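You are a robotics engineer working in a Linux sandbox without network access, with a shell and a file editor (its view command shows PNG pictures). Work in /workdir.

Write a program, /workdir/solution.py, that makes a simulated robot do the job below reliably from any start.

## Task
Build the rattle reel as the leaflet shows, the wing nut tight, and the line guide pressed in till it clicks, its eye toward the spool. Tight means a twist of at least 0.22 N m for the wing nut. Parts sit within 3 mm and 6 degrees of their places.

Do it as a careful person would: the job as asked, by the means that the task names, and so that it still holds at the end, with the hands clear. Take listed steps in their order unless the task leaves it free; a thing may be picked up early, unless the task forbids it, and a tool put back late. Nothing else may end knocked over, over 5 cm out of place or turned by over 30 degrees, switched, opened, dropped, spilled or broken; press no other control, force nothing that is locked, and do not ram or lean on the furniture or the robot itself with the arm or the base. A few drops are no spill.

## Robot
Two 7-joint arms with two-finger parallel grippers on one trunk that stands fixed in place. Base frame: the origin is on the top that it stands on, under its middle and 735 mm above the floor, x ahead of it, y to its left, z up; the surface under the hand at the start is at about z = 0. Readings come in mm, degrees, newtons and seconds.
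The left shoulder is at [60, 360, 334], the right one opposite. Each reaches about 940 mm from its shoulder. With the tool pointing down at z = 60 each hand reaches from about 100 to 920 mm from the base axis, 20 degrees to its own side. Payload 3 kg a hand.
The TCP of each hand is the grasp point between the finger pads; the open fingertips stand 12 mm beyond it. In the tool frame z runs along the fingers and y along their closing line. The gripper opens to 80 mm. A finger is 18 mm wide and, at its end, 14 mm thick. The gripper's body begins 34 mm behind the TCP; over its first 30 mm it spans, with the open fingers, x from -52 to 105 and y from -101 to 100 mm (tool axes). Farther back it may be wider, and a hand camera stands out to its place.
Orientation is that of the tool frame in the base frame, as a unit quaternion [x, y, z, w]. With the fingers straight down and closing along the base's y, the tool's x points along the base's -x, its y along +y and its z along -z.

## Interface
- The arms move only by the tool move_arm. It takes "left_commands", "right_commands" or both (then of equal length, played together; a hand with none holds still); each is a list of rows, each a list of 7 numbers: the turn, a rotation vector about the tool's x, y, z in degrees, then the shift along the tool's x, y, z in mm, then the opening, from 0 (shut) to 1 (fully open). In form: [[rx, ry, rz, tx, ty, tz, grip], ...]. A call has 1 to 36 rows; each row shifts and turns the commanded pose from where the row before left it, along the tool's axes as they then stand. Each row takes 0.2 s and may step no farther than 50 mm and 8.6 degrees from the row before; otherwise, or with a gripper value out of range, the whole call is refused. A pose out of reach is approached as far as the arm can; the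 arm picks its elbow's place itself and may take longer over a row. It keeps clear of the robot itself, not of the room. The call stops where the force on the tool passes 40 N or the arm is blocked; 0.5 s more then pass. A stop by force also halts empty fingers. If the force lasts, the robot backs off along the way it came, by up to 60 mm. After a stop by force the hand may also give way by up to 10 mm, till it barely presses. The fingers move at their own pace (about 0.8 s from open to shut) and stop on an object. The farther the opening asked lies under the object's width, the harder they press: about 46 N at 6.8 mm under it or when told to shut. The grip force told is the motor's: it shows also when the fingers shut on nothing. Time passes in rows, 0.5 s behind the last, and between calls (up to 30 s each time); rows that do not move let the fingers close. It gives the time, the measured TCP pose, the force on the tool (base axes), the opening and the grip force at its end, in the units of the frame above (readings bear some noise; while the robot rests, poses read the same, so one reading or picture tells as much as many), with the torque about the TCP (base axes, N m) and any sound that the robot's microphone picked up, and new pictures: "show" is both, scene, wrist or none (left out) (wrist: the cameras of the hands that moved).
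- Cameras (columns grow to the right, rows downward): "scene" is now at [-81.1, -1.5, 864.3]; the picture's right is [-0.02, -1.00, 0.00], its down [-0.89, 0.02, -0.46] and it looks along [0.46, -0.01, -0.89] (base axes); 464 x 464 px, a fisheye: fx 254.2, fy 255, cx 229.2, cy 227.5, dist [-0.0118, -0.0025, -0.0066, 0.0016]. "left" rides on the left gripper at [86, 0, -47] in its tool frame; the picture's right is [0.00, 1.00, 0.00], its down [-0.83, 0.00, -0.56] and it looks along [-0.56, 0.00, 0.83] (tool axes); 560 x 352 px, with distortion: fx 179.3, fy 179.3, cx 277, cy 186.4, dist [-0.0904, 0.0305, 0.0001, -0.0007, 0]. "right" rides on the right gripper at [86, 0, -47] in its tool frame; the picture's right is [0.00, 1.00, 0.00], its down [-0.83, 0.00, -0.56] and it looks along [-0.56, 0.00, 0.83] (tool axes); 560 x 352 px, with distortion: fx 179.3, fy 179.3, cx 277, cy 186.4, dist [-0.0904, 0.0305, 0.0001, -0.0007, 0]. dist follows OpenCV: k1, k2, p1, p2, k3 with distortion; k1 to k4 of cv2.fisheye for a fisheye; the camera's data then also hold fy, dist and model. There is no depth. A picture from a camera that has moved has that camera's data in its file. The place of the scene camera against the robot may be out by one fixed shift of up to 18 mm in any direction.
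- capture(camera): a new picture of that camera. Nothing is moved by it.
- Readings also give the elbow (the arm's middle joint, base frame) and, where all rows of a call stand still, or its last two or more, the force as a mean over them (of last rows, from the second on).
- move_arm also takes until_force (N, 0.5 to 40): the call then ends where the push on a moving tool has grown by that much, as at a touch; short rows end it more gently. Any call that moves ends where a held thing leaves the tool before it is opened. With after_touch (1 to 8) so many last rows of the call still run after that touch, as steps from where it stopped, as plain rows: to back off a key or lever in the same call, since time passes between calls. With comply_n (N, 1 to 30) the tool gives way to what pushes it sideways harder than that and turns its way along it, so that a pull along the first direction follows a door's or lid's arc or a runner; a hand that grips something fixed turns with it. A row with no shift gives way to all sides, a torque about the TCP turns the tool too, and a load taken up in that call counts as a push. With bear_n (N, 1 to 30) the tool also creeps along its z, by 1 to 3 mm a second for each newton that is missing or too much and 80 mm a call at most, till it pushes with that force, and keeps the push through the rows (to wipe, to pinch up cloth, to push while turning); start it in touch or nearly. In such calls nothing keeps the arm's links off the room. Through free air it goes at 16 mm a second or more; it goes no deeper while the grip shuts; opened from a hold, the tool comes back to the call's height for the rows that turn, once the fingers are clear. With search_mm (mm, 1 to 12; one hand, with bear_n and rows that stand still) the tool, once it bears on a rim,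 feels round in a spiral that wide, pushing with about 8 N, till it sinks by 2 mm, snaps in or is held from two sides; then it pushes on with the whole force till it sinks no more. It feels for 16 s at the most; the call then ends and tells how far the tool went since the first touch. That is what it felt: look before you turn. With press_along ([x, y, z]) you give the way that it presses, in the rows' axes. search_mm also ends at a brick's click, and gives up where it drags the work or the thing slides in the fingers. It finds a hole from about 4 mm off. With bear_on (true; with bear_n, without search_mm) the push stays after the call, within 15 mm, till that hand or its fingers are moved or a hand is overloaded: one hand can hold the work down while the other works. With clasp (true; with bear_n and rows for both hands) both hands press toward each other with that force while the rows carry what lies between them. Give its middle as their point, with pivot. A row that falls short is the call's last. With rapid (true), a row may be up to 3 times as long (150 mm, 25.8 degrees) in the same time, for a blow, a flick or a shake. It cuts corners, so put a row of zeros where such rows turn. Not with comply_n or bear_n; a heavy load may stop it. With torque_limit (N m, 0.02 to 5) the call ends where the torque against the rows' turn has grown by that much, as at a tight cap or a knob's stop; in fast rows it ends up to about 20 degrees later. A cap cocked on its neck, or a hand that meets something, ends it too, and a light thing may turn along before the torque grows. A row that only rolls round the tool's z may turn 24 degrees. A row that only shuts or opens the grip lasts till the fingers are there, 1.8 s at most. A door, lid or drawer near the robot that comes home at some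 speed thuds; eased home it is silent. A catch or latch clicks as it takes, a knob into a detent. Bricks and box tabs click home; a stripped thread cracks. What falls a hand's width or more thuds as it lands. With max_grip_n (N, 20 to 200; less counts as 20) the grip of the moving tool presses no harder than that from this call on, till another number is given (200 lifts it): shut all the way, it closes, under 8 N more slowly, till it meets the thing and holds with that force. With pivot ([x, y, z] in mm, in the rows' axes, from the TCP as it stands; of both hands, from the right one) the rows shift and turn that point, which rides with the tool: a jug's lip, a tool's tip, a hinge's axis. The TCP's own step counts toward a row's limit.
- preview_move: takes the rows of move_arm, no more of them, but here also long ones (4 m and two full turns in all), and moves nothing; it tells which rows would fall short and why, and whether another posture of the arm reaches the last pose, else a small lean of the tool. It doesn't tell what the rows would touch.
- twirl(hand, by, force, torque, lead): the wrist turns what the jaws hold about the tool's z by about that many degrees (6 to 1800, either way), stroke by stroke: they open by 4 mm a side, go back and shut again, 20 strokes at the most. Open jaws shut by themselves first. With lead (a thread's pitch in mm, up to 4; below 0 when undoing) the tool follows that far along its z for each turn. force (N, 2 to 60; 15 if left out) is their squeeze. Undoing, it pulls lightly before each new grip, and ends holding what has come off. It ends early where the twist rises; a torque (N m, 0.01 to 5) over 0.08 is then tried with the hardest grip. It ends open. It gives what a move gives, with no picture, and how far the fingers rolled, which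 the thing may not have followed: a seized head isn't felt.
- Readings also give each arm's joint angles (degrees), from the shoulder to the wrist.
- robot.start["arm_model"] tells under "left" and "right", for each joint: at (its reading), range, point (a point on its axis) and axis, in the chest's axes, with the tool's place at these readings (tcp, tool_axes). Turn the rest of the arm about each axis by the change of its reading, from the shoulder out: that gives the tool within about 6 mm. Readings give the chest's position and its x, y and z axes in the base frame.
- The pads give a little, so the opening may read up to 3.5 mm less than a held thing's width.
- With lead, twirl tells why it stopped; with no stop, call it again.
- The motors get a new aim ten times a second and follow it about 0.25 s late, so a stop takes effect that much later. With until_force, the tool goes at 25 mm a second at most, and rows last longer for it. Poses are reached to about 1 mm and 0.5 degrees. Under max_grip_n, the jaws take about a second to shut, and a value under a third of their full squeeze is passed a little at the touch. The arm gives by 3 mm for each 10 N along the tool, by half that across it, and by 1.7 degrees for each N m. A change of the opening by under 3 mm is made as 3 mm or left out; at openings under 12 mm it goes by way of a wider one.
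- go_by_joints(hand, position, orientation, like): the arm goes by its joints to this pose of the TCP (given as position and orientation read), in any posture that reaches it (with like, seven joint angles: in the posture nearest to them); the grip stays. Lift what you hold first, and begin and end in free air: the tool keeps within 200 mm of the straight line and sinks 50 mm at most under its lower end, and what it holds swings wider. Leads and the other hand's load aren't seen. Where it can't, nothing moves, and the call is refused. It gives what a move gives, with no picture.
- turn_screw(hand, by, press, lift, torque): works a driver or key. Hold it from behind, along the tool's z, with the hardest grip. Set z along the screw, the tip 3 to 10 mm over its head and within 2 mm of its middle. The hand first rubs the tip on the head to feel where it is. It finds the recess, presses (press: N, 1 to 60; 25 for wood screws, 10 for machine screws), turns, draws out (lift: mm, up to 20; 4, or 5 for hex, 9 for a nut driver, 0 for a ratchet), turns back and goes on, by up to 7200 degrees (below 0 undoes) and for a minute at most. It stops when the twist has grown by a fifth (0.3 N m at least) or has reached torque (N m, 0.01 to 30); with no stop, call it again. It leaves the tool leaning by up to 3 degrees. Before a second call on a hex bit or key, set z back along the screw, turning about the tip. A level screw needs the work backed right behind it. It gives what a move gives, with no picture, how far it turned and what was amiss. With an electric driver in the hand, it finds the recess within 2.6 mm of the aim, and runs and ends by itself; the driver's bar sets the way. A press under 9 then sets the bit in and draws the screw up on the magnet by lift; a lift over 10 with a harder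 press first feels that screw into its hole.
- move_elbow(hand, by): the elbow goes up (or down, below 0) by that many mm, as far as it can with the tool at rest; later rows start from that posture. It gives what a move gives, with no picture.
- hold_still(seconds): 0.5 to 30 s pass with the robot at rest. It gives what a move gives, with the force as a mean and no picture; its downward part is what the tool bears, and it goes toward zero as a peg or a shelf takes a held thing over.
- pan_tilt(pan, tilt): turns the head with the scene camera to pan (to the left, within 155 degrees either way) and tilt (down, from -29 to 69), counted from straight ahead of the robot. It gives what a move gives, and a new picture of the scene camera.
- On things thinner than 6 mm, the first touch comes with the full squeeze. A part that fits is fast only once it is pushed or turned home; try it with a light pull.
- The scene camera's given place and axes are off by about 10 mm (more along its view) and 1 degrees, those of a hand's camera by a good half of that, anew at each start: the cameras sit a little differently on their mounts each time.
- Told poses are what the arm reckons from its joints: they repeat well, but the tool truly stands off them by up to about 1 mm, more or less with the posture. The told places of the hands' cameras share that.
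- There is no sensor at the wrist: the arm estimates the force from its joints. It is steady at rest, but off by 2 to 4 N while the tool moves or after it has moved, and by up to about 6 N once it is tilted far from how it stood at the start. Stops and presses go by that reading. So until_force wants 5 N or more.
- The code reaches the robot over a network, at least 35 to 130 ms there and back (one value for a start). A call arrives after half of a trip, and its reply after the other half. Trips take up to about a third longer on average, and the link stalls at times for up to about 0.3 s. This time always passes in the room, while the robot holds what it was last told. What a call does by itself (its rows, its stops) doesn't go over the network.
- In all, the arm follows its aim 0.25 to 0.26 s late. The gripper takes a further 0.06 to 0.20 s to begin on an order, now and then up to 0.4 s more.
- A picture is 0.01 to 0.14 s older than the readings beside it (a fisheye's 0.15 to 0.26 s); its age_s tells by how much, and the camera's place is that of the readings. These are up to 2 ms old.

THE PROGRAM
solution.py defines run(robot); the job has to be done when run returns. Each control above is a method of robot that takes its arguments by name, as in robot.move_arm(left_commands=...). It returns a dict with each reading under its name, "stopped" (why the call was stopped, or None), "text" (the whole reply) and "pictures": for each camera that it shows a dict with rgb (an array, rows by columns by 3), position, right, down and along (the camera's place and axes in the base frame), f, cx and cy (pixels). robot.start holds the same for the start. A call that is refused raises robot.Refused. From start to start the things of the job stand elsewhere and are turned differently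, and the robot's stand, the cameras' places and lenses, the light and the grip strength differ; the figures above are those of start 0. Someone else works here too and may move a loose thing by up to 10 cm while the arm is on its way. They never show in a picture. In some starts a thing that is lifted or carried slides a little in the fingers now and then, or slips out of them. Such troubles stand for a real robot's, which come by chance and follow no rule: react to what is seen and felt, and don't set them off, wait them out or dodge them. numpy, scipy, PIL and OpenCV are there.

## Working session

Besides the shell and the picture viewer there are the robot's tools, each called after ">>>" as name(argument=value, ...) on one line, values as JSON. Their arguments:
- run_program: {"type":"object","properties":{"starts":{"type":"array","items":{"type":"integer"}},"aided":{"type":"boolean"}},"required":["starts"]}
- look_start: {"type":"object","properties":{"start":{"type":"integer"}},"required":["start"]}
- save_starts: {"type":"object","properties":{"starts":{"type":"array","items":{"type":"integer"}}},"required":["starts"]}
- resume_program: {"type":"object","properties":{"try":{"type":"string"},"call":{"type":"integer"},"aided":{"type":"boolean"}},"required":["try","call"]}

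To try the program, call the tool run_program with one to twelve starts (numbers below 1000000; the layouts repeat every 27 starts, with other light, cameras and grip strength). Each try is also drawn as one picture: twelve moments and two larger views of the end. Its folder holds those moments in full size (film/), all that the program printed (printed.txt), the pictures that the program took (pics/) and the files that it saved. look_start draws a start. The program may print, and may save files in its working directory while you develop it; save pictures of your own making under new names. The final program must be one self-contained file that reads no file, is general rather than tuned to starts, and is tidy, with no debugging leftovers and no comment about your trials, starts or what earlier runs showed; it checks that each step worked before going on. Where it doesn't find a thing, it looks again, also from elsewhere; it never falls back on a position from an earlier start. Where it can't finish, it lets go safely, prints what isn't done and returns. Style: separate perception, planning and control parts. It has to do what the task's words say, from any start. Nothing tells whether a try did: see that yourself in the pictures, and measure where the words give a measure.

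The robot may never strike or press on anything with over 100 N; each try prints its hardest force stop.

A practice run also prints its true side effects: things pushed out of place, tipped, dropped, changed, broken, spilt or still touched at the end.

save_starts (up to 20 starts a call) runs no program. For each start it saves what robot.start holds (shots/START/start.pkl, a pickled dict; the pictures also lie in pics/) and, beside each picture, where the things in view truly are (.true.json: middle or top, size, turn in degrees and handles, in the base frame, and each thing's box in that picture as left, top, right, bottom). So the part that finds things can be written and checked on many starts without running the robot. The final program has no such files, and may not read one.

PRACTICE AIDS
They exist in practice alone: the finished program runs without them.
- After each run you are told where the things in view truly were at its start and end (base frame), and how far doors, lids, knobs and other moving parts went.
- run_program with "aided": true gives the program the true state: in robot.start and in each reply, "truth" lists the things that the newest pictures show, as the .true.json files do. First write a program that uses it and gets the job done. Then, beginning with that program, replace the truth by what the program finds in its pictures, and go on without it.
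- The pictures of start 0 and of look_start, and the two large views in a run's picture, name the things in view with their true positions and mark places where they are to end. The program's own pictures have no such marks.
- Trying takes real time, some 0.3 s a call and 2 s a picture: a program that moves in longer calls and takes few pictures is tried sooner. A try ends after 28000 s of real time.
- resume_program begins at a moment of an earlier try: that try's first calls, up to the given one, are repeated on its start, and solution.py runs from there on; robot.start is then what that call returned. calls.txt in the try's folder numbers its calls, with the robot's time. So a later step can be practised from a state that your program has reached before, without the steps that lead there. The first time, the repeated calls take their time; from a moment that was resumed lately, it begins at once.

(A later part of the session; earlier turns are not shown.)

```bash
cd /workdir; cat src/a_head.py src/b_kit.py
```

```text
"""Builds the rattle reel with two arms.

The file has five parts: the kit's shapes, perception, planning, control and the job itself.
Lengths are in mm, forces in N, angles in degrees; poses are in the robot's base frame.
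"""
import functools
import itertools
from collections import Counter
from typing import NamedTuple

import cv2
import numpy as np
from scipy.ndimage import maximum_filter1d
from scipy.spatial.transform import Rotation

# ======================================================================================
# Geometry
# ======================================================================================

EX, EY, EZ = np.eye(3)
HANDS = ("left", "right")


def unit(v):
    v = np.asarray(v, float)
    return v / np.maximum(np.linalg.norm(v, axis=-1, keepdims=True), 1e-12)


def turn(axis, degrees):
    return Rotation.from_rotvec(unit(axis) * np.radians(degrees)).as_matrix()


def turn_between(a, b):
    """The least rotation that takes direction a to direction b."""
    axis = np.cross(a, b)
    if np.linalg.norm(axis) < 1e-9:
        axis = np.cross(a, EX if abs(a[0]) < 0.9 else EY)
    return turn(axis, angle_between(a, b))


def angle_between(a, b):
    return float(np.degrees(np.arccos(np.clip(unit(a) @ unit(b), -1, 1))))


def heading_of(v):
    return float(np.degrees(np.arctan2(v[1], v[0])))


def toward(heading):
    return np.array([np.cos(np.radians(heading)), np.sin(np.radians(heading)), 0.0])


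def wrap(angle, period=360.0):
    return (angle + period / 2) % period - period / 2


class Pose:
    """A rigid placement. pose(points) maps points out of it, a @ b chains two."""

    def __init__(self, p=(0, 0, 0), R=None):
        self.p = np.array(p, float)
        self.R = np.eye(3) if R is None else np.array(R, float)

    def __call__(self, points):
        return np.asarray(points, float) @ self.R.T + self.p

    def __matmul__(self, other):
        return Pose(self(other.p), self.R @ other.R)

    def local(self, points):
        return (np.asarray(points, float) - self.p) @ self.R

    def inverse(self):
        return Pose(-self.p @ self.R, self.R.T)

    def shifted(self, step):
        return Pose(self.p + step, self.R)

    def turned(self, R, about=None):
        about = self.p if about is None else about
        return Pose(about + R @ (self.p - about), R @ self.R)

    @property
    def axis(self):
        return self.R[:, 2]

    @property
    def yaw(self):
        return heading_of(self.R[:, 0])

    @property
    def tilt(self):
        return angle_between(self.axis, EZ)


def upright(p, yaw=0.0):
    return Pose(p, turn(EZ, yaw))


def tool_down(heading, lean=0.0):
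    """Tool axes with the camera looking along the heading; a lean swings the fingers that way."""
    return turn(EZ, heading) @ np.diag([-1.0, 1.0, -1.0]) @ turn(EY, -lean)


class Shape:
    """Edges that a thing shows and the solids that it fills, in its own frame."""

    def __init__(self):
        self.rings, self.walls, self.lines = [], [], []
        self.cylinders, self.boxes = [], []

    def ring(self, r, z, at=(0, 0), dark=False, frame=None):
        self.rings.append(((frame or Pose()) @ Pose([*at, z]), r, dark))
        return self

    def wall(self, r0, z0, r1, z1, at=(0, 0)):
        self.walls.append((np.array([*at, 0.0]), r0, z0, r1, z1))
        return self

    def line(self, *corners):
        corners = np.array(corners, float)
        self.lines += zip(corners[:-1], corners[1:])
        return self

    def solid_cylinder(self, r, z0, z1, at=(0, 0), frame=None):
        self.cylinders.append(((frame or Pose()) @ Pose([*at, (z0 + z1) / 2]), r, (z1 - z0) / 2))
        return self

    def solid_box(self, low, high, frame=None):
        low, high = np.minimum(low, high), np.maximum(low, high)
        self.boxes.append(((frame or Pose()) @ Pose((low + high) / 2), (high - low) / 2))
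        return self

    def cylinder(self, r, z0, z1, at=(0, 0), foot=True):
        if foot:
            self.ring(r, z0, at)
        return self.ring(r, z1, at).wall(r, z0, r, z1, at).solid_cylinder(r, z0, z1, at)

    def block(self, low, high):
        (x0, y0, _), (x1, y1, z) = low, high
        return self.line((x0, y0, z), (x1, y0, z), (x1, y1, z), (x0, y1, z), (x0, y0, z)).solid_box(low, high)

    def edges(self, eye):
        """Points on the edges seen from the eye, their tangents, and 1 where the inside is dark."""
        points, tangents, dark = [], [], []
        for frame, r, is_dark in self.rings:
            a = np.linspace(0, 2 * np.pi, int(np.clip(5 * r, 16, 120)), endpoint=False)
            points.append(frame(r * np.c_[np.cos(a), np.sin(a), 0 * a]))
            tangents.append(np.c_[-np.sin(a), np.cos(a), 0 * a] @ frame.R.T)
            dark.append(np.full(len(a), float(is_dark)))
        segments = list(self.lines)
        for centre, r0, z0, r1, z1 in self.walls:
            gap = eye - centre
            r_at_eye = r0 + (r1 - r0) * (gap[2] - z0) / (z1 - z0)
            spread = np.degrees(np.arccos(np.clip(r_at_eye / max(np.hypot(*gap[:2]), 1e-6), -1, 1)))
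            for side in (-1, 1):
                out = toward(heading_of(gap) + side * spread)
                segments.append((centre + r0 * out + z0 * EZ, centre + r1 * out + z1 * EZ))
        for k, (a, b) in enumerate(segments):
            length = np.linalg.norm(b - a)
            count = int(np.clip(length / (1.2 if k >= len(self.lines) or length < 30 else 3.0), 3, 70))
            points.append(a + np.outer((np.arange(count) + 1) / (count + 1), b - a))
            tangents.append(np.tile(unit(b - a), (count, 1)))
            dark.append(np.zeros(count))
        return np.vstack(points), np.vstack(tangents), np.concatenate(dark)

    def spheres(self):
        """Middles and radii of spheres round the solids, the boxes first."""
        return (np.array([solid[0].p for solid in self.boxes + self.cylinders]).reshape(-1, 3),
                np.array([np.linalg.norm(half) for _, half in self.boxes] +
                         [np.hypot(r, half) for _, r, half in self.cylinders]))

    def hides(self, eye, points, grow=0.0):
        """Which of the points lie behind or inside this shape's solids."""
        hidden = np.zeros(len(points), bool)
        middles, radii = self.spheres[0] - eye, self.spheres[1] + 2 * abs(grow)
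        near = (middles ** 2).sum(1) - (unit(points - eye) @ middles.T) ** 2 < radii ** 2
        for k in np.flatnonzero(near.any(0)):
            frame, *size = (self.boxes + self.cylinders)[k]
            start = frame.local(eye)
            way = frame.local(points[near[:, k]]) - start + 1e-9
            t0, t1 = (-size[-1] - grow - start) / way, (size[-1] + grow - start) / way
            enter, leave = np.minimum(t0, t1), np.maximum(t0, t1)
            if len(size) == 2:
                a, b = (way[:, :2] ** 2).sum(1), way[:, :2] @ start[:2]
                root = np.sqrt(np.maximum(b * b - a * (start[:2] @ start[:2] - (size[0] + grow) ** 2), 0))
                enter[:, :2], leave[:, :2] = ((-b - root) / a)[:, None], ((-b + root) / a)[:, None]
            hidden[near[:, k]] |= np.maximum(enter.max(1), 0) < np.minimum(leave.min(1), 1)
        return hidden

    def hulls(self):
        """For each solid, the corner points that span it."""
        signs = np.array(list(itertools.product((-1, 1), repeat=3)))
        rim = np.array([toward(a) + side * EZ for a in range(0, 360, 15) for side in (-1, 1)])
        return ([frame(signs * half) for frame, half in self.boxes] +
                [frame(rim * [r, r, half]) for frame, r, half in self.cylinders])

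    def corners(self):
        return np.vstack(self.hulls)

    @property
    def middle(self):
        return (self.corners.min(0) + self.corners.max(0)) / 2

    @property
    def radius(self):
        return np.linalg.norm(self.corners - self.middle, axis=1).max()

    def skin(self, step):
        """Points on the faces of the solids, at most a step apart."""
        def ticks(half):
            return np.linspace(-half, half, int(2 * half / step) + 2)

        points = []
        for frame, half in self.boxes:
            q = np.stack(np.meshgrid(*map(ticks, half)), -1).reshape(-1, 3)
            points.append(frame(q[(np.abs(q) > half - 1e-6).any(1)]))
        for frame, r, half in self.cylinders:
            around = np.array([toward(a) for a in np.linspace(0, 360, int(6.3 * r / step) + 6, endpoint=False)])
            points += [frame(r * around + z * EZ) for z in ticks(half)]
            points += [frame(x * around + z * EZ) for z in (-half, half) for x in np.arange(step / 2, r, step)]
        return np.vstack(points)

    def distance(self, points):
        """Signed distance of the points from this shape's solids."""
        best = np.full(len(points), np.inf)
        gaps = [np.abs(frame.local(points)) - half for frame, half in self.boxes]
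        for frame, r, half in self.cylinders:
            q = frame.local(points)
            gaps.append(np.c_[np.hypot(q[:, 0], q[:, 1]) - r, np.abs(q[:, 2]) - half])
        for gap in gaps:
            best = np.minimum(best, np.linalg.norm(np.maximum(gap, 0), axis=1) + np.minimum(gap.max(1), 0))
        return best


class Body:
    """A shape at a pose."""

    def __init__(self, shape, pose, name=""):
        self.shape, self.pose, self.name = shape, pose, name

    def at(self, pose):
        return Body(self.shape, pose, self.name)

    @property
    def middle(self):
        return self.pose(self.shape.middle)

    @property
    def lowest(self):
        return self.pose(self.shape.corners)[:, 2].min()

    @property
    def highest(self):
        return self.pose(self.shape.corners)[:, 2].max()

    def hides(self, eye, points, grow=0.0):
        return self.shape.hides(self.pose.local(eye), self.pose.local(points), grow)

    def distance(self, points):
        return self.shape.distance(self.pose.local(points))


def resting(shape, place, R):
    """The pose of a shape that is turned so, with its middle over the place and its lowest point on it."""
    body = Body(shape, Pose(place - R @ shape.middle, R))
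    return body.pose.shifted((place[2] - body.lowest) * EZ)


# ======================================================================================
# The kit and the robot: shapes in their own frames (a part's origin is the middle of its foot)
# ======================================================================================

BOARD_TOP = 12.0
BOARD_HALF = (280.0, 140.0)
BRACKET_ON_BOARD = Pose([0, -45, BOARD_TOP])
LEAFLET_BEHIND_BOARD = Pose([10, 168, 0])
BRACKET_TOP = 19.0
AXLE_AT, AXLE_TOP = (22.5, 0.0), 116.0
NUT_SEAT = 103.0
THREAD, PITCH = 7.7, 1.25  # how far the wing nut is screwed down to its seat, and how far by one turn
GUIDE_HOLE_AT = (-57.5, 0.0)
DISC_RADIUS, DISC_TOP = 52.0, 12.0
RUNG_HOLES = [38.1 * toward(60 * k)[:2] for k in range(6)]
BELL_PINS = [22.0 * toward(30 + 120 * k)[:2] for k in range(3)]
PIN_TOP = 41.0

# Where the board holds the parts that have a holder.
HOLDERS = {
    "bushing": [(0, 80, 12)],
    "washer": [(60, 80, 20)],
    "rung": [(x, y, 16) for x in (150, 200, 250) for y in (35, 90)],
    "guide": [(250, -95, 18)],
}


def board_shape():
    shape = Shape().block((-BOARD_HALF[0], -BOARD_HALF[1], 0), (*BOARD_HALF, BOARD_TOP))
    for y in (35, 90):
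        shape.block((130, y - 13, 12), (270, y + 13, 30))
    shape.block((237, -108, 12), (263, -82, 27))
    for end, side in itertools.product((-1, 1), repeat=2):
        shape.block((end * 53.5, -45 + side * 38.5, 12), (end * 83.5, -45 + side * 48.5, 20))
    for end in (-1, 1):
        shape.block((end * 83.5, -70, 12), (end * 93.5, -20, 20))
    for x in (150, 200, 250):
        shape.solid_cylinder(1.6, 12, 22, (x, -35))
    shape.solid_cylinder(3.5, 12, 22, (-60, 80)).solid_cylinder(3.5, 12, 34, (0, 80))
    return shape.solid_cylinder(3.5, 12, 26, (60, 80)).solid_cylinder(8, 12, 20, (60, 80))


def bracket_shape():
    shape = Shape().block((-82.3, -37.4, 0), (82.3, 37.4, BRACKET_TOP))
    return shape.cylinder(4, BRACKET_TOP, AXLE_TOP - 0.7, AXLE_AT).ring(4, BRACKET_TOP, GUIDE_HOLE_AT, dark=True)


def spool_shape(hub_radius, height, pins=(), rungs=()):
    shape = Shape().cylinder(DISC_RADIUS, 0, DISC_TOP).cylinder(hub_radius, DISC_TOP, height)
    shape.ring(6.5, height, dark=True)
    for at in RUNG_HOLES:
        if any(np.linalg.norm(at - rung) < 5 for rung in rungs):
            shape.cylinder(4.95, DISC_TOP, 54.8, at, foot=False)
        else:
            shape.ring(5.1, DISC_TOP - (0.7 if pins else 0.0), at, dark=True)
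    for at in pins:
        shape.wall(1.5, DISC_TOP, 1.5, PIN_TOP - 1, at).solid_cylinder(1.5, DISC_TOP, PIN_TOP, at)
    return shape


def bell_shape():
    shape = Shape().ring(8.5, 0.5).ring(4.0, 17.4).ring(2.3, 17.9, dark=True)
    profile = [(8.5, 0.5), (7.25, 5.0), (6.8, 12.0), (5.7, 15.5), (4.1, 17.3)]
    for (r0, z0), (r1, z1) in zip(profile, profile[1:]):
        shape.wall(r0, z0, r1, z1).solid_cylinder(r1, 0, z1)
    return shape.solid_cylinder(8.5, 0, 0.8).solid_cylinder(7.8, 0, 2.5)


def nut_shape():
    shape = Shape().cylinder(8.9, 0, 10.3).ring(4.0, 10.3, dark=True).ring(4.0, 0, dark=True)
    for side in (-1, 1):
        wing = Pose([side * 13.9, 0, 14.1], turn(EX, 90))
        shape.ring(6.45, -1.9, frame=wing).ring(6.45, 1.9, frame=wing).solid_cylinder(6.45, -1.9, 1.9, frame=wing)
    return shape


def guide_shape():
    shape = Shape().ring(6.3, 9).wall(6.3, 9, 6.3, 42).solid_cylinder(6.3, 9, 43).solid_cylinder(4, 0, 9)
    eye = Pose([0, 0, 52], turn(EY, 90))
    for x in (-3.15, 3.15):
        shape.ring(9, x, frame=eye).ring(4.5, x, frame=eye)
    return shape.solid_cylinder(9, -3.15, 3.15, frame=eye)


def leaflet_shape():
    """The sheet leans back from its foot, which is the origin."""
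    sheet = Pose(R=turn(EX, 63))
    shape = Shape().line(*sheet([(-210, 0, 0), (-210, 297, 0), (210, 297, 0), (210, 0, 0), (-210, 0, 0)]))
    for y in range(0, 297, 27):
        shape.solid_box((-210, y, -6), (210, y + 27, 0), sheet)
    return shape


def stand_shape():
    """The feet of the head's mast and of the arms."""
    shape = Shape().solid_cylinder(48, 0, 140).solid_box((-105, -28, 85), (78, 28, 115))
    for y in (-360, 360):
        shape.solid_cylinder(75, 0, 140, (60, y))
        shape.solid_box((-95, y - 100, 0), (95, y + 100, 25)).solid_box((-95, y - 75, 0), (60, y + 75, 140))
    return shape


BOARD = board_shape()
LEAFLET = leaflet_shape()
STAND = stand_shape()
MASTS = Shape().solid_cylinder(35, 0, 900).solid_cylinder(75, 0, 400, (60, 360)).solid_cylinder(75, 0, 400, (60, -360))
BRACKET = bracket_shape()
SHAPES = {
    "spacer": Shape().cylinder(12, 0, 12).ring(4.2, 12, dark=True).ring(4.2, 0, dark=True),
    "bushing": Shape().cylinder(6.2, 0.7, 68.3).ring(4.3, 68.3, dark=True),
    "red half": spool_shape(11, 44, BELL_PINS),
    "bell": bell_shape(),
    "rung": Shape().cylinder(4.95, 1.2, 50.8),
    "cream half": spool_shape(13, 24),
    "washer": Shape().cylinder(12.9, 0, 3).ring(4.4, 3),
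    "wing nut": nut_shape(),
    "guide": guide_shape(),
}

# How a part can come to rest other than on its foot: by how much it is then tipped over its x axis.
LYING = {"spacer": [90], "bushing": [90], "bell": [97], "rung": [90], "wing nut": [123, -123], "guide": [90]}
# The turn about its axis after which a part looks the same; round parts aren't listed.
PERIODS = {"red half": 120, "cream half": 60, "wing nut": 180, "guide": 180}

# Colours against the board's, as logarithms of red / green, blue / green and green: the usual one,
# and how it changes from shade to light.
COLOURS = {
    "board": ((0.0, 0.0, -0.05), (0.0, 0.0, 0.3)),
    "table": ((0.29, -0.42, 0.3), (-0.03, 0.09, 0.25)),
    "spacer": ((0.16, -0.16, 0.6), (0.0, 0.02, 0.2)),
    "bushing": ((0.52, -0.45, -0.8), (-0.09, 0.15, 0.1)),
    "red half": ((0.95, -0.2, -0.5), (-0.3, 0.04, 0.4)),
    "bell": ((0.39, -0.92, -0.12), (-0.07, 0.22, 0.3)),
    "rung": ((0.29, -0.41, 0.42), (-0.03, 0.05, 0.2)),
    "cream half": ((0.18, -0.22, 0.55), (-0.01, 0.03, 0.2)),
    "washer": ((0.15, -0.09, -0.77), (0.0, 0.0, 0.12)),
    "wing nut": ((0.16, -0.14, 0.1), (0.0, 0.02, 0.35)),
    "guide": ((-0.4, -0.52, -0.07), (0.1, 0.08, 0.15)),
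}

CAMERA_IN_TOOL = Pose([85.7, 0.0, -47.6], turn(EY, -34.2) @ turn(EZ, 90))
FINGERTIP = 12.3
FULL_OPENING = 80.0


@functools.lru_cache(maxsize=64)
def gripper_shape(opening):
    shape = Shape().solid_box((-23, -102, -60), (23, 102, -33))
    for side in (-1, 1):
        y = side * opening / 2
        shape.solid_box((-9, y, -6.5), (9, y + side * 14.5, FINGERTIP))
        shape.solid_box((-10.5, y + side * 8, -14), (10.5, y + side * 21, -6.5))
        shape.solid_box((-10.5, y + side * 12, -34), (10.5, y + side * 26.5, -14))
    return shape


def finger_marks(opening):
    """The borders between the black pads and the white fingers."""
    shape = Shape()
    for side in (-1, 1):
        y = side * (opening / 2 + 9.0)
        out = y + side * 5.3
        shape.line((-7, y, -6.5), (9, y, -6.5), (9, y, 9.3), (9, out, 9.3), (9, out, -6.5))
    return shape
```

```bash
cd /workdir; cat src/e_plan.py
```

```text
# ======================================================================================
# Planning: room, reach and routes
# ======================================================================================

class Relief:
    """The height of all that stands on the table, on a 1 mm grid, grown sideways by some margins."""

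    MARGINS = (1, 3, 6, 12)
    CORNER, CELLS = np.array([-250.0, -950.0]), np.array([1350, 1600])

    def __init__(self, bodies):
        hulls = [body.pose(hull) for body in bodies for hull in body.shape.hulls]
        hulls.sort(key=lambda hull: hull[:, 2].max())
        levels = [np.zeros(self.CELLS[::-1], np.float32) for _ in self.MARGINS]
        for hull in hulls:
            outline = cv2.convexHull(np.rint((hull[:, :2] - self.CORNER) * 8).astype(np.int32))
            top = max(float(hull[:, 2].max()), 0.0)
            for margin, level in zip(self.MARGINS, levels):
                cv2.fillConvexPoly(level, outline, top, cv2.LINE_8, 3)
                if margin > 1:
                    cv2.polylines(level, [outline], True, top, 2 * margin - 1, cv2.LINE_8, 3)
        self.levels = np.array(levels).reshape(len(levels), -1)

    def rise(self, points, margins=slice(None)):
        """How far a cloud of points (or each of many) must rise to be clear, for each margin; below 0: room to spare."""
        col, row = (np.clip(points[..., k] - self.CORNER[k] + 0.5, 0, self.CELLS[k] - 1).astype(int) for k in (0, 1))
        return (self.levels[margins].take(row * self.CELLS[0] + col, -1) - points[..., 2]).max(-1)


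@functools.lru_cache(maxsize=None)
def palm_points():
    """Points on the hand behind the fingers, with some room to spare."""
    shape = Shape().solid_box((-22, -103, -62), (22, 103, -32)).solid_box((-32, -103, -104), (32, 103, -62))
    shape.solid_box((-56, -19, -90), (-22, 19, -43.5))
    shape.solid_box((-35, -12, -8), (35, 12, 8), Pose([55, 0, -80.5], turn(EY, -21)))
    shape.solid_box((-16, -17, -16), (16, 17, 17), Pose([92.4, 0, -67], turn(EY, -34)))
    points = np.vstack([shape.skin(6.0), Shape().solid_cylinder(52, -180, -104).skin(14.0)])
    return points[shape.distance(points + 2 * EZ) > -1.5]


@functools.lru_cache(maxsize=64)
def finger_points(opening, shut):
    """Points on all that the fingers sweep from the opening to where they shut."""
    shape = Shape()
    for side in (-1, 1):
        inner, outer = side * shut / 2, side * opening / 2
        shape.solid_box((-9, inner, -6.5), (9, outer + side * 14.5, FINGERTIP))
        shape.solid_box((-10.5, inner + side * 8, -14), (10.5, outer + side * 21, -6.5))
        shape.solid_box((-10.5, inner + side * 12, -34), (10.5, outer + side * 26.5, -14))
    return shape.skin(3.0)


class Chain:
    """An arm's joints: in what posture it holds a pose of the tool, and how hard that is."""

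    BOWL = np.array([turn(toward(a), tip) @ -EZ for tip, step in ((0, 360), (30, 60), (60, 36), (90, 30))
                     for a in range(0, 360, step)])
    # Spots on the hand, and how far the robot keeps the wrist and each of them from its own axes.
    SPOTS = np.array([(0, 0, -240), (0, 80, -50), (0, -80, -50), (90, 0, -67), (0, 0, 0)])
    FROM_OTHER_ARM = (225, 192, 130, 130, 122, 120)
    FROM_MAST = (140, 125, 90, 90, 85, 95)

    def __init__(self, start, hand):
        model = start["arm_model"][hand]
        chest = Pose(start["chest position"], np.array(start["chest axes"]).T)
        self.rest, self.limits = np.array(model["at"], float), np.array(model["range"], float).T
        self.points, self.axes = chest(model["point"]), np.array(model["axis"]) @ chest.R.T
        self.tool = chest @ Pose(model["tcp"], np.array(model["tool_axes"]).T)
        self.shoulder = self.points[0]
        self.roll_sense = -np.sign(self.axes[6] @ self.tool.axis)

    def forward(self, joints):
        """Points and axes of the joints, and places and axes of the tool, for rows of joint angles."""
        R, t = np.tile(np.eye(3), (len(joints), 1, 1)), np.zeros((len(joints), 3))
        points, axes = [], []
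        for k in range(7):
            points.append(R @ self.points[k] + t)
            axes.append(R @ self.axes[k])
            spin = Rotation.from_rotvec(axes[k] * (joints[:, [k]] - self.rest[k]), degrees=True).as_matrix()
            R, t = spin @ R, points[k] + np.einsum("nij,nj->ni", spin, t - points[k])
        return np.stack(points, 1), np.stack(axes, 1), R @ self.tool.p + t, R @ self.tool.R

    def postures(self, poses):
        """Joint angles for the poses with the elbow up, and a strain that is infinite out of reach."""
        p, R = np.array([pose.p for pose in poses]), np.array([pose.R for pose in poses])
        joints = np.tile([0.0, 15.0, 0.0, 120.0, 0.0, 45.0, 0.0], (len(poses), 1))
        bearing = np.array([self.bearing(pose) - self.bearing(self.tool) for pose in poses])
        twist = np.array([twist_of(pose.R) - twist_of(self.tool.R) for pose in poses])
        joints[:, 0] = self.rest[0] + self.axes[0, 2] * bearing
        joints[:, 6] = self.rest[6] + self.roll_sense * (twist - bearing)
        for _ in range(25):
            points, axes, at, facing = self.forward(joints)
            miss = np.c_[p - at, 300 * Rotation.from_matrix(R @ facing.transpose(0, 2, 1)).as_rotvec()]
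            J = np.concatenate([np.cross(axes, at[:, None] - points), 300 * axes], 2) * [[1], [1], [0], *[[1]] * 4]
            pull = np.linalg.solve(J.transpose(0, 2, 1) @ J + 150 * np.eye(6), miss[:, :, None])
            joints += np.clip(np.degrees(J @ pull)[:, :, 0], -20, 20)
            joints[:, 3] = joints[:, 3].clip(30, 185)
        middle = self.limits.mean(0)
        joints[:, 6] = middle[6] + wrap(joints[:, 6] - middle[6])
        room = np.minimum(joints - self.limits[0], self.limits[1] - joints)
        room[:, 3] = np.minimum(room[:, 3] + 1, joints[:, 3] - 38)
        strain = 1.5 * (np.maximum(1 - room / [20, 20, 20, 14, 60, 20, 60], 0) ** 2).sum(1)
        spots = np.concatenate([points[:, [5]], p[:, None] + np.einsum("nij,kj->nki", R, self.SPOTS)], 1)
        for centre, needs in ((self.shoulder * [1, -1, 0], self.FROM_OTHER_ARM), (0 * EZ, self.FROM_MAST)):
            gaps = np.linalg.norm((spots - centre)[:, :, :2], axis=2)
            strain += (np.maximum(needs - gaps + 12, 0).max(1) / 16) ** 2
        return joints, np.where((np.linalg.norm(miss, axis=1) < 3) & (room.min(1) > 2), strain, np.inf)

    def bearing(self, pose):
        return heading_of(pose([0, 0, -210]) - self.shoulder)

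    def link_points(self, joints, swivels=(0,)):
        """For each posture, points on the underside of the wrist and the forearm, swivelled about the tool's axis."""
        points, axes, _, _ = self.forward(joints)
        wrist, flange, up, across = points[:, 5], points[:, 6], axes[:, 4], axes[:, 5]
        head = flange + axes[:, 6] * ((wrist - flange) * axes[:, 6]).sum(1, keepdims=True)
        balls = [(head, 60), (wrist + 220 * up, 60), (wrist + 290 * up, 60), (points[:, 3], 70)]
        for swivel in swivels:
            spin = Rotation.from_rotvec(swivel * axes[:, 6], degrees=True)
            balls += [(head + spin.apply(wrist - head + along * up - aside * across), 54)
                      for along, aside in ((0, -5), (0, 40), (0, 85), (70, 80), (140, 55))]
        return np.concatenate([centre[:, None] + r * self.BOWL for centre, r in balls], 1)

    def link_cost(self, joints, relief):
        """What it costs that the links are near to things; the arm picks its swivel itself."""
        upright_rise, any_rise = (relief.rise(self.link_points(joints, swivels), -1) for swivels in ((0,), (-50, -25, 25, 50)))
        return np.where(upright_rise > -5, np.inf, 7 * np.clip(any_rise / 15 + 0.7, 0, 1))


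def twist_of(R):
    """The heading of a tool, once it is swung back to point straight down."""
    return heading_of(turn_between(R[:, 2], -EZ) @ -R[:, 0])


def sweep(chain, start, goal, roll):
    """Poses from start to goal, turning the way round in which the last joint rolls by about roll."""
    wanted = chain.roll_sense * roll + chain.bearing(goal) - chain.bearing(start)
    first = twist_of(start.R)
    twist = wanted + wrap(twist_of(goal.R) - first - wanted)
    swings = [Rotation.from_matrix(turn_between(-EZ, pose.axis)).as_rotvec() for pose in (start, goal)]
    count = 1 + int(max(np.linalg.norm(goal.p - start.p) / 42, abs(twist) / 7.5,
                        np.degrees(np.linalg.norm(swings[1] - swings[0])) / 7.5))
    return [Pose(start.p + t * (goal.p - start.p),
                 Rotation.from_rotvec((1 - t) * swings[0] + t * swings[1]).as_matrix() @ tool_down(first + t * twist))
            for t in np.arange(1, count + 1) / count]


def routes(chain, joints, start, goal, cloud, relief, floor, hubs):
    """Ways from start to goal that go up, across and down, clear of everything; the shortest first.

    None of them folds the elbow to its end: the arm gets round that by postures which it can't leave.
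    """
    first_fold = chain.postures([start])[0][0, 3]
    for hub in [None, *hubs]:
        stops = [goal]
        if hub is not None:
            halfway = sweep(chain, start, goal, chain.postures([goal])[0][0, 6] - joints[6])
            stops.insert(0, Pose([*hub[:2], max(start.p[2], goal.p[2])], tool_down(twist_of(halfway[len(halfway) // 2].R))))
        way, roll = [start], joints[6]
        for stop, posture in zip(stops, chain.postures(stops)[0]):
            way += sweep(chain, way[-1], stop, posture[6] - roll)
            roll = posture[6]
        links, points = chain.link_points(chain.postures(way)[0], (-50, 0, 50)), np.array([pose(cloud) for pose in way])
        rises = [relief.rise(points, -1) + 10, floor - points[:, :, 2].min(1), relief.rise(links, -1) + 15]
        heights = maximum_filter1d([pose.p[2] for pose in way] + np.max(rises, 0), 3)
        ends = np.linspace(max(start.p[2], heights[0]), max(goal.p[2], heights[-1]), len(way))
        level = np.maximum(ends, np.minimum(np.maximum.accumulate(heights), np.maximum.accumulate(heights[::-1])[::-1]))
        way = [Pose([*pose.p[:2], z], pose.R) for pose, z in zip(way, level)] + [goal]
        if level.max() < 460 and chain.postures(way)[0][:, 3].max() < max(chain.limits[1, 3], first_fold + 1):
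            yield way


# ======================================================================================
# Planning: grips
# ======================================================================================

class Hold(NamedTuple):
    """Where a part is pinched to be fitted."""

    width: float            # between the pads
    height: float           # of the pinch on the part's axis
    depth: float            # of the pinch along the fingers, from the TCP
    first: float = 0.0      # a heading of the tool, in the part's frame, that it can be pinched from
    period: int = 15        # of these headings


# The hubs of the halves have facets, and turn in the fingers unless they are pinched on two of them.
HOLDS = {
    "spacer": Hold(24, 7, 7),
    "bushing": Hold(12.5, 60, 4),
    "red half": Hold(22, 38.5, 6, 7.5),
    "bell": Hold(14, 10.5, 7),
    "rung": Hold(9.9, 45, 6),
    "cream half": Hold(26, 20, 6.5, 7.5),
    "washer": Hold(26, 1.5, 7.5),
    "wing nut": Hold(17.8, 5.8, 8, 0, 180),
    "guide": Hold(12.6, 33, 5),
}
LEANS = (0, 10, -10, 20, -20, 31, -31, 43, -43, 54, -54, 66, -66)
ROOM_TO_TAKE, ROOM_TO_LEAVE = 14.0, 8.0
EASY_ENOUGH, TOO_HARD = 8.0, 18.0
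SPOOL_ROOM = 122.0


class Grip(NamedTuple):
    """The tool and the middle of the pinch, in the frame of the part that is held."""

    pose: Pose
    pinch: np.ndarray
    width: float
    cost: float = 0.0


class Goal(NamedTuple):
    """The poses in which a part may be put down, each with a cost."""

    seats: list
    costs: list
    fall: float = 0.0       # how far above the seat it may be let go
    fall_cost: float = 0.1  # for each mm of that


class Transfer(NamedTuple):
    """One way to take a part to its goal."""

    hand: str
    grip: Grip
    seat: Pose
    fall: float
    cost: float


@functools.lru_cache(maxsize=None)
def fitting_grips(name):
    """All grips by the part's hold in which only the pads touch it."""
    hold, grips = HOLDS[name], []
    hand = np.vstack([finger_points(hold.width + ROOM_TO_TAKE, hold.width + 3.6), palm_points()])
    for lean, side, shallow in itertools.product(LEANS, (0, 2.5, -2.5, 4.5, -4.5, 6, -6), (0, 2)):
        clear = {}
        for heading in np.arange(hold.first, 360, hold.period):
            R = tool_down(heading, lean)
            pose = Pose(hold.height * EZ - R @ [side, 0, hold.depth + shallow], R)
            alike = heading % PERIODS.get(name, hold.period)
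            if alike not in clear:
                clear[alike] = SHAPES[name].distance(pose(hand)).min() > 1.45
            if clear[alike]:
                grips.append(Grip(pose, hold.height * EZ, hold.width, abs(lean) / 25 + (side / 4) ** 2 + 0.3 * shallow))
    return grips


def rough_grips(part, ground):
    """Pinches of any two opposite spots of a small part as it lies: enough to shift it or stand it up."""
    skin, grips = part.pose(part.shape.skin(1.3)), []
    first = part.pose.yaw % 15 if part.pose.tilt > 10 or part.name in PERIODS else 0.0
    for heading, lean in itertools.product(first + np.arange(0, 360, 15), (0, 15, -15, 31, -30, -43)):
        R = tool_down(heading, lean)
        points = (skin - part.middle) @ R
        for x, tip in itertools.product(np.arange(-18, 19, 1.0), ground + np.array([1.0, 4.0, BOARD_TOP + 2])):
            z = (tip + 9 * abs(R[2, 0]) - part.middle[2] - R[2, 0] * x) / R[2, 2] - FINGERTIP
            between = points[(np.abs(points[:, 0] - x) < 9.3) & (points[:, 2] - z < FINGERTIP + 0.3)] - [x, 0, z]
            if pinch := opposite_spots(between):
                middle, width = pinch
                tool = Pose(part.middle + R @ [x, middle[1], z], R)
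                spot, rim = tool(middle * [1, 0, 1]), min(9 - abs(middle[0]), FINGERTIP - middle[2], 6.0)
                cost = 2 + abs(lean) / 40 + (6 - rim) ** 2 / 8 + np.linalg.norm(spot - part.middle) / 10
                cost += 0.1 * abs(middle[0]) + 2.5 * (part.pose.tilt > 45 and abs(R[:, 1] @ part.pose.R[:, 0]) < 0.99)
                grips.append(Grip(part.pose.inverse() @ tool, part.pose.local(spot), width, cost))
    return grips


def opposite_spots(points):
    """Where pads that close along y meet the points, if they do so opposite each other: (middle, width)."""
    if len(points) < 30:
        return None
    low, high = points[:, 1].min(), points[:, 1].max()
    on_pad = points[(np.abs(points[:, 0]) < 6.5) & (points[:, 2] < FINGERTIP - 2.3) & (points[:, 2] > -4)]
    sides = [on_pad[np.abs(on_pad[:, 1] - y) < 0.35] for y in (low, high)]
    if not all(len(side) for side in sides) or high - low > 50:
        return None
    gaps = np.linalg.norm((sides[0][:, None] - sides[1])[:, :, ::2], axis=2)
    if gaps.min() > 4.5:
        return None
    k, m = np.nonzero(gaps < gaps.min() + 1)
    return (sides[0][k] + sides[1][m]).mean(0) / 2, round(high - low)


def room_cost(relief, tool, fingers, fall, fall_cost):
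    """What it costs to have the hand so near to things, and how far it is best raised for that."""
    if tool.axis[2] > -0.38 or abs(tool.R[2, 1]) > 0.45:
        return np.inf, 0.0
    rise = np.maximum(relief.rise(tool(fingers))[:3, None] + 0.9, relief.rise(tool(palm_points()))[1:] + 0.5).clip(0)
    cost = np.where(rise <= fall, np.add.outer([1.5, 0.3, 0.0], [1.0, 0.25, 0.0]) + fall_cost * rise, np.inf)
    return cost.min() + 4 * abs(tool.R[2, 1]), rise.ravel()[cost.argmin()]


def efforts(grips, frames, arms, relief, room, fall=0.0, fall_cost=0.0):
    """For each grip on a part in each frame: the tool's axes, each arm's cost, and the fall."""
    tools = [frame @ grip.pose for grip in grips for frame in frames]
    axes = np.array([tool.R.ravel() for tool in tools])
    widths = np.repeat([grip.width for grip in grips], len(frames))

    def groups(*columns):
        return np.unique(np.rint(np.c_[columns] + 0.123), axis=0, return_index=True, return_inverse=True)[1:]

    firsts, group = groups(20 * axes, [3 * tool.p for tool in tools], widths)
    near, falls = np.array([room_cost(relief, tools[k], finger_points(widths[k] + room, widths[k]), fall, fall_cost)
                            for k in firsts])[group.ravel()].T
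    costs, usable = np.tile(near, (len(arms), 1)), np.flatnonzero(np.isfinite(near))
    if len(usable):
        firsts, group = groups(20 * axes[usable], [frames[k % len(frames)].p for k in usable])
        poses = [tools[k].shifted(height * EZ) for height in (0, 90) for k in usable[firsts]]
        for cost, arm in zip(costs, arms):
            joints, strain = arm.chain.postures(poses)
            ease = (2 * strain + np.abs(joints[:, 6] - arm.joints[6]) / 500).reshape(2, -1).max(0)
            cost[usable] += (ease + arm.chain.link_cost(joints[:len(firsts)], relief))[group.ravel()]
    shape = (len(grips), len(frames))
    return axes.reshape(*shape, 9), costs.reshape(-1, *shape), falls.reshape(shape)


class Choices:
    """The ways to take a part to a goal, ranked by the room for the hand and the ease of the arm."""

    def __init__(self, part, goal, scene, arms, grips, most=None, held=False):
        """most limits the grips that are tried at the goal; held says that the part is in the hand already."""
        self.part, self.goal, self.arms = part, goal, arms
        relief = Relief(scene.solids(without=part))
        self.pick_axes, picks, _ = efforts(grips, [part.pose], arms, relief, ROOM_TO_TAKE)
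        picks = picks[:, :, 0] + np.add.outer([0.6 * arm.parked for arm in arms], [grip.cost for grip in grips])
        picks = np.zeros_like(picks) if held else picks
        kept = np.argsort(picks.min(0))[:max((picks.min(0) < TOO_HARD).sum(), 1)]
        if most:
            kinds = np.c_[8 * self.pick_axes[kept, 0], [grips[k].width / 10 for k in kept]]
            firsts = np.unique(np.rint(kinds), axis=0, return_index=True)[1]
            kept = kept[np.sort(firsts)][:most]
        self.grips, self.picks, self.pick_axes = [grips[k] for k in kept], picks[:, kept], self.pick_axes[kept, 0]
        self.place_axes, self.places, self.falls = efforts(self.grips, goal.seats, arms, relief, ROOM_TO_LEAVE,
                                                           goal.fall, goal.fall_cost)
        self.places += goal.costs

    def best(self):
        total = self.picks[:, :, None] + self.places
        a, g, s = np.unravel_index(total.argmin(), total.shape)
        if total[a, g, s] < TOO_HARD:
            return Transfer(self.arms[a].hand, self.grips[g], self.goal.seats[s], self.falls[g, s], total[a, g, s])
        return None

    def reject(self, transfer, placing):
        """Rules out the pick or the placing of this transfer, and makes those like it dearer."""
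        frame, axes, costs = ((transfer.seat, self.place_axes, self.places) if placing else
                              (self.part.pose, self.pick_axes, self.picks))
        gaps = np.degrees(np.linalg.norm(axes - (frame.R @ transfer.grip.pose.R).ravel(), axis=-1)) / np.sqrt(2)
        costs[[arm.hand for arm in self.arms].index(transfer.hand)] += np.where(gaps < 3, np.inf, 3 * np.exp(-(gaps / 40) ** 2))

    def avoid(self, seat):
        """Makes this seat, and those like it, dearer."""
        for k, other in enumerate(self.goal.seats):
            gap = np.linalg.norm(other.p - seat.p) / 40 + np.linalg.norm(other.R - seat.R)
            self.places[:, :, k] += np.inf if other is seat else 2 * np.exp(-gap ** 2)


def free_spots(part, scene, arms, count):
    """Level places on the board or the bracket with room round them, within easy reach of both arms."""
    relief = Relief(scene.solids(without=part))
    spots = scene.board.pose(grid(120, 10, (2 * EX, EY)))
    spots[:, 2] = scene.ground(spots)
    foot = np.hypot(*part.shape.corners[:, :2].T).max()
    round_about = np.array([r * toward(a) for r in np.linspace(0, 1, 6) for a in range(0, 360, 20)])
    spots = np.array([spot for spot in spots
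                      if np.linalg.norm(spot - part.middle) > 40 and spot[2] < 40
                      and np.linalg.norm((spot - scene.axle)[:2]) > SPOOL_ROOM
                      and np.ptp(scene.ground(spot + 0.9 * foot * round_about)) < 1
                      and relief.rise(spot + (part.shape.radius + 12) * round_about)[2] < 1]).reshape(-1, 3)
    if not len(spots):
        return []
    costs = np.array([max(relief.rise(spot + 110 * round_about)[0] - 35, 0) / 60 for spot in spots])
    for arm in arms:
        poses = [Pose(spot + 70 * EZ, tool_down(heading_of(spot - arm.chain.shoulder))) for spot in spots]
        costs += np.minimum(arm.chain.postures(poses)[1], 3)
    chosen = []
    for spot in spots[np.argsort(costs)]:
        if len(chosen) < count and all(np.linalg.norm(spot - other) > 55 for other in chosen):
            chosen.append(spot)
    return chosen


def goal_aside(part, scene, arms):
    """Places to put a part down for a new grip: on its foot, or tipped so little that it drops onto it."""
    tilts, fall = {0: 0.0}, 3.0
    if part.pose.tilt > 45:
        tilts = {0: 0.0, round(part.pose.tilt): 6.0}
        if part.shape.middle[2] < 12:
            tilts, fall = {12: 0.0, 26: 0.7, round(part.pose.tilt): 6.0}, 36.0
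    spots = free_spots(part, scene, arms, 5)
    stances = [(turn(EZ, yaw) @ turn(EX, tilt), tilts[tilt]) for tilt in tilts for yaw in range(0, 360, 30)]
    return Goal([resting(part.shape, spot, R) for spot in spots for R, _ in stances],
                [0.15 * k + cost for k in range(len(spots)) for _, cost in stances], fall, fall_cost=0.1)


def hard_to_take(part, scene, arms):
    """Whether a hand will have trouble with the part where it lies, once the spool stands on the axle."""
    spool = Body(Shape().solid_cylinder(DISC_RADIUS, 0, AXLE_TOP), Pose(scene.axle))
    relief = Relief([spool, *(body for body in scene.solids(without=part) if body.name != "red half")])
    grips = fitting_grips(part.name)
    costs = efforts(grips, [part.pose], arms, relief, ROOM_TO_TAKE)[1][:, :, 0] + [grip.cost for grip in grips]
    return part.pose.tilt > 45 or costs.min() > 4.0


def choices_aside(part, scene, arms):
    """The ways to put a loose part aside, by any grip; None if there is no room."""
    goal = goal_aside(part, scene, arms)
    rough = rough_grips(part, scene.ground(part.middle[None])[0]) if part.shape.radius < 40 else []
    return Choices(part, goal, scene, arms, fitting_grips(part.name) + rough, most=40) if goal.seats else None


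def plan(part, goal, scene, arms, detours=2, shortcut=True):
    """Choices that take the part to the goal, or else aside to where it can be taken from; or None."""
    direct = Choices(part, goal, scene, arms, fitting_grips(part.name))
    best = direct.best() if shortcut else None
    if not detours or best and best.cost < EASY_ENOUGH:
        return direct if best else None
    aside, start = choices_aside(part, scene, arms), part.pose
    if aside:
        for _ in range(6):
            transfer = aside.best()
            if transfer is None or best and transfer.cost > best.cost - 2:
                break
            lying = transfer.seat.tilt > 45
            foot = [*transfer.seat.p[:2], part.at(transfer.seat).lowest]
            part.pose = transfer.seat if lying else upright(foot, transfer.seat.yaw)
            onward = plan(part, goal, scene, arms, detours - 1 if lying else 0)
            part.pose = start
            if onward:
                return aside
            aside.avoid(transfer.seat)
    return direct if best else None


def screwing_poses(nut, arms):
    """Arms and poses of their tools square on the nut, the easiest first."""
    hold = HOLDS["wing nut"]
    poses = [Pose(nut.pose.p + (hold.height + hold.depth) * EZ, tool_down(nut.pose.yaw + side)) for side in (0, 180)]
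    ranked = [(strain + abs(joints[6] - arm.chain.limits[:, 6].mean() - 40 * arm.chain.roll_sense) / 50, arm, pose)
              for arm in arms for pose, joints, strain in zip(poses, *arm.chain.postures(poses))]
    return [(arm, pose) for cost, arm, pose in sorted(ranked, key=lambda item: item[0]) if cost < TOO_HARD]


def viewpoints(place, arms, relief, heights=(70, 130), leans=(-35, -15, 10), ahead=0):
    """Arms and poses of their tools for a look at the place, the easiest first."""
    poses = [Pose(place + height * EZ + ahead * toward(heading), tool_down(heading, lean))
             for height in heights for heading in range(0, 360, 30) for lean in leans]
    poses = [pose for pose in poses
             if max(relief.rise(pose(points), -1) for points in (palm_points(), finger_points(40, 40))) < -8]
    ranked = [(strain + 0.5 * arm.parked + pose.p[2] / 200 + abs(joints[6] - arm.joints[6]) / 400, arm, pose)
              for arm in arms if poses for pose, joints, strain in zip(poses, *arm.chain.postures(poses))]
    return [(arm, pose) for cost, arm, pose in sorted(ranked, key=lambda item: item[0]) if cost < 5]
```

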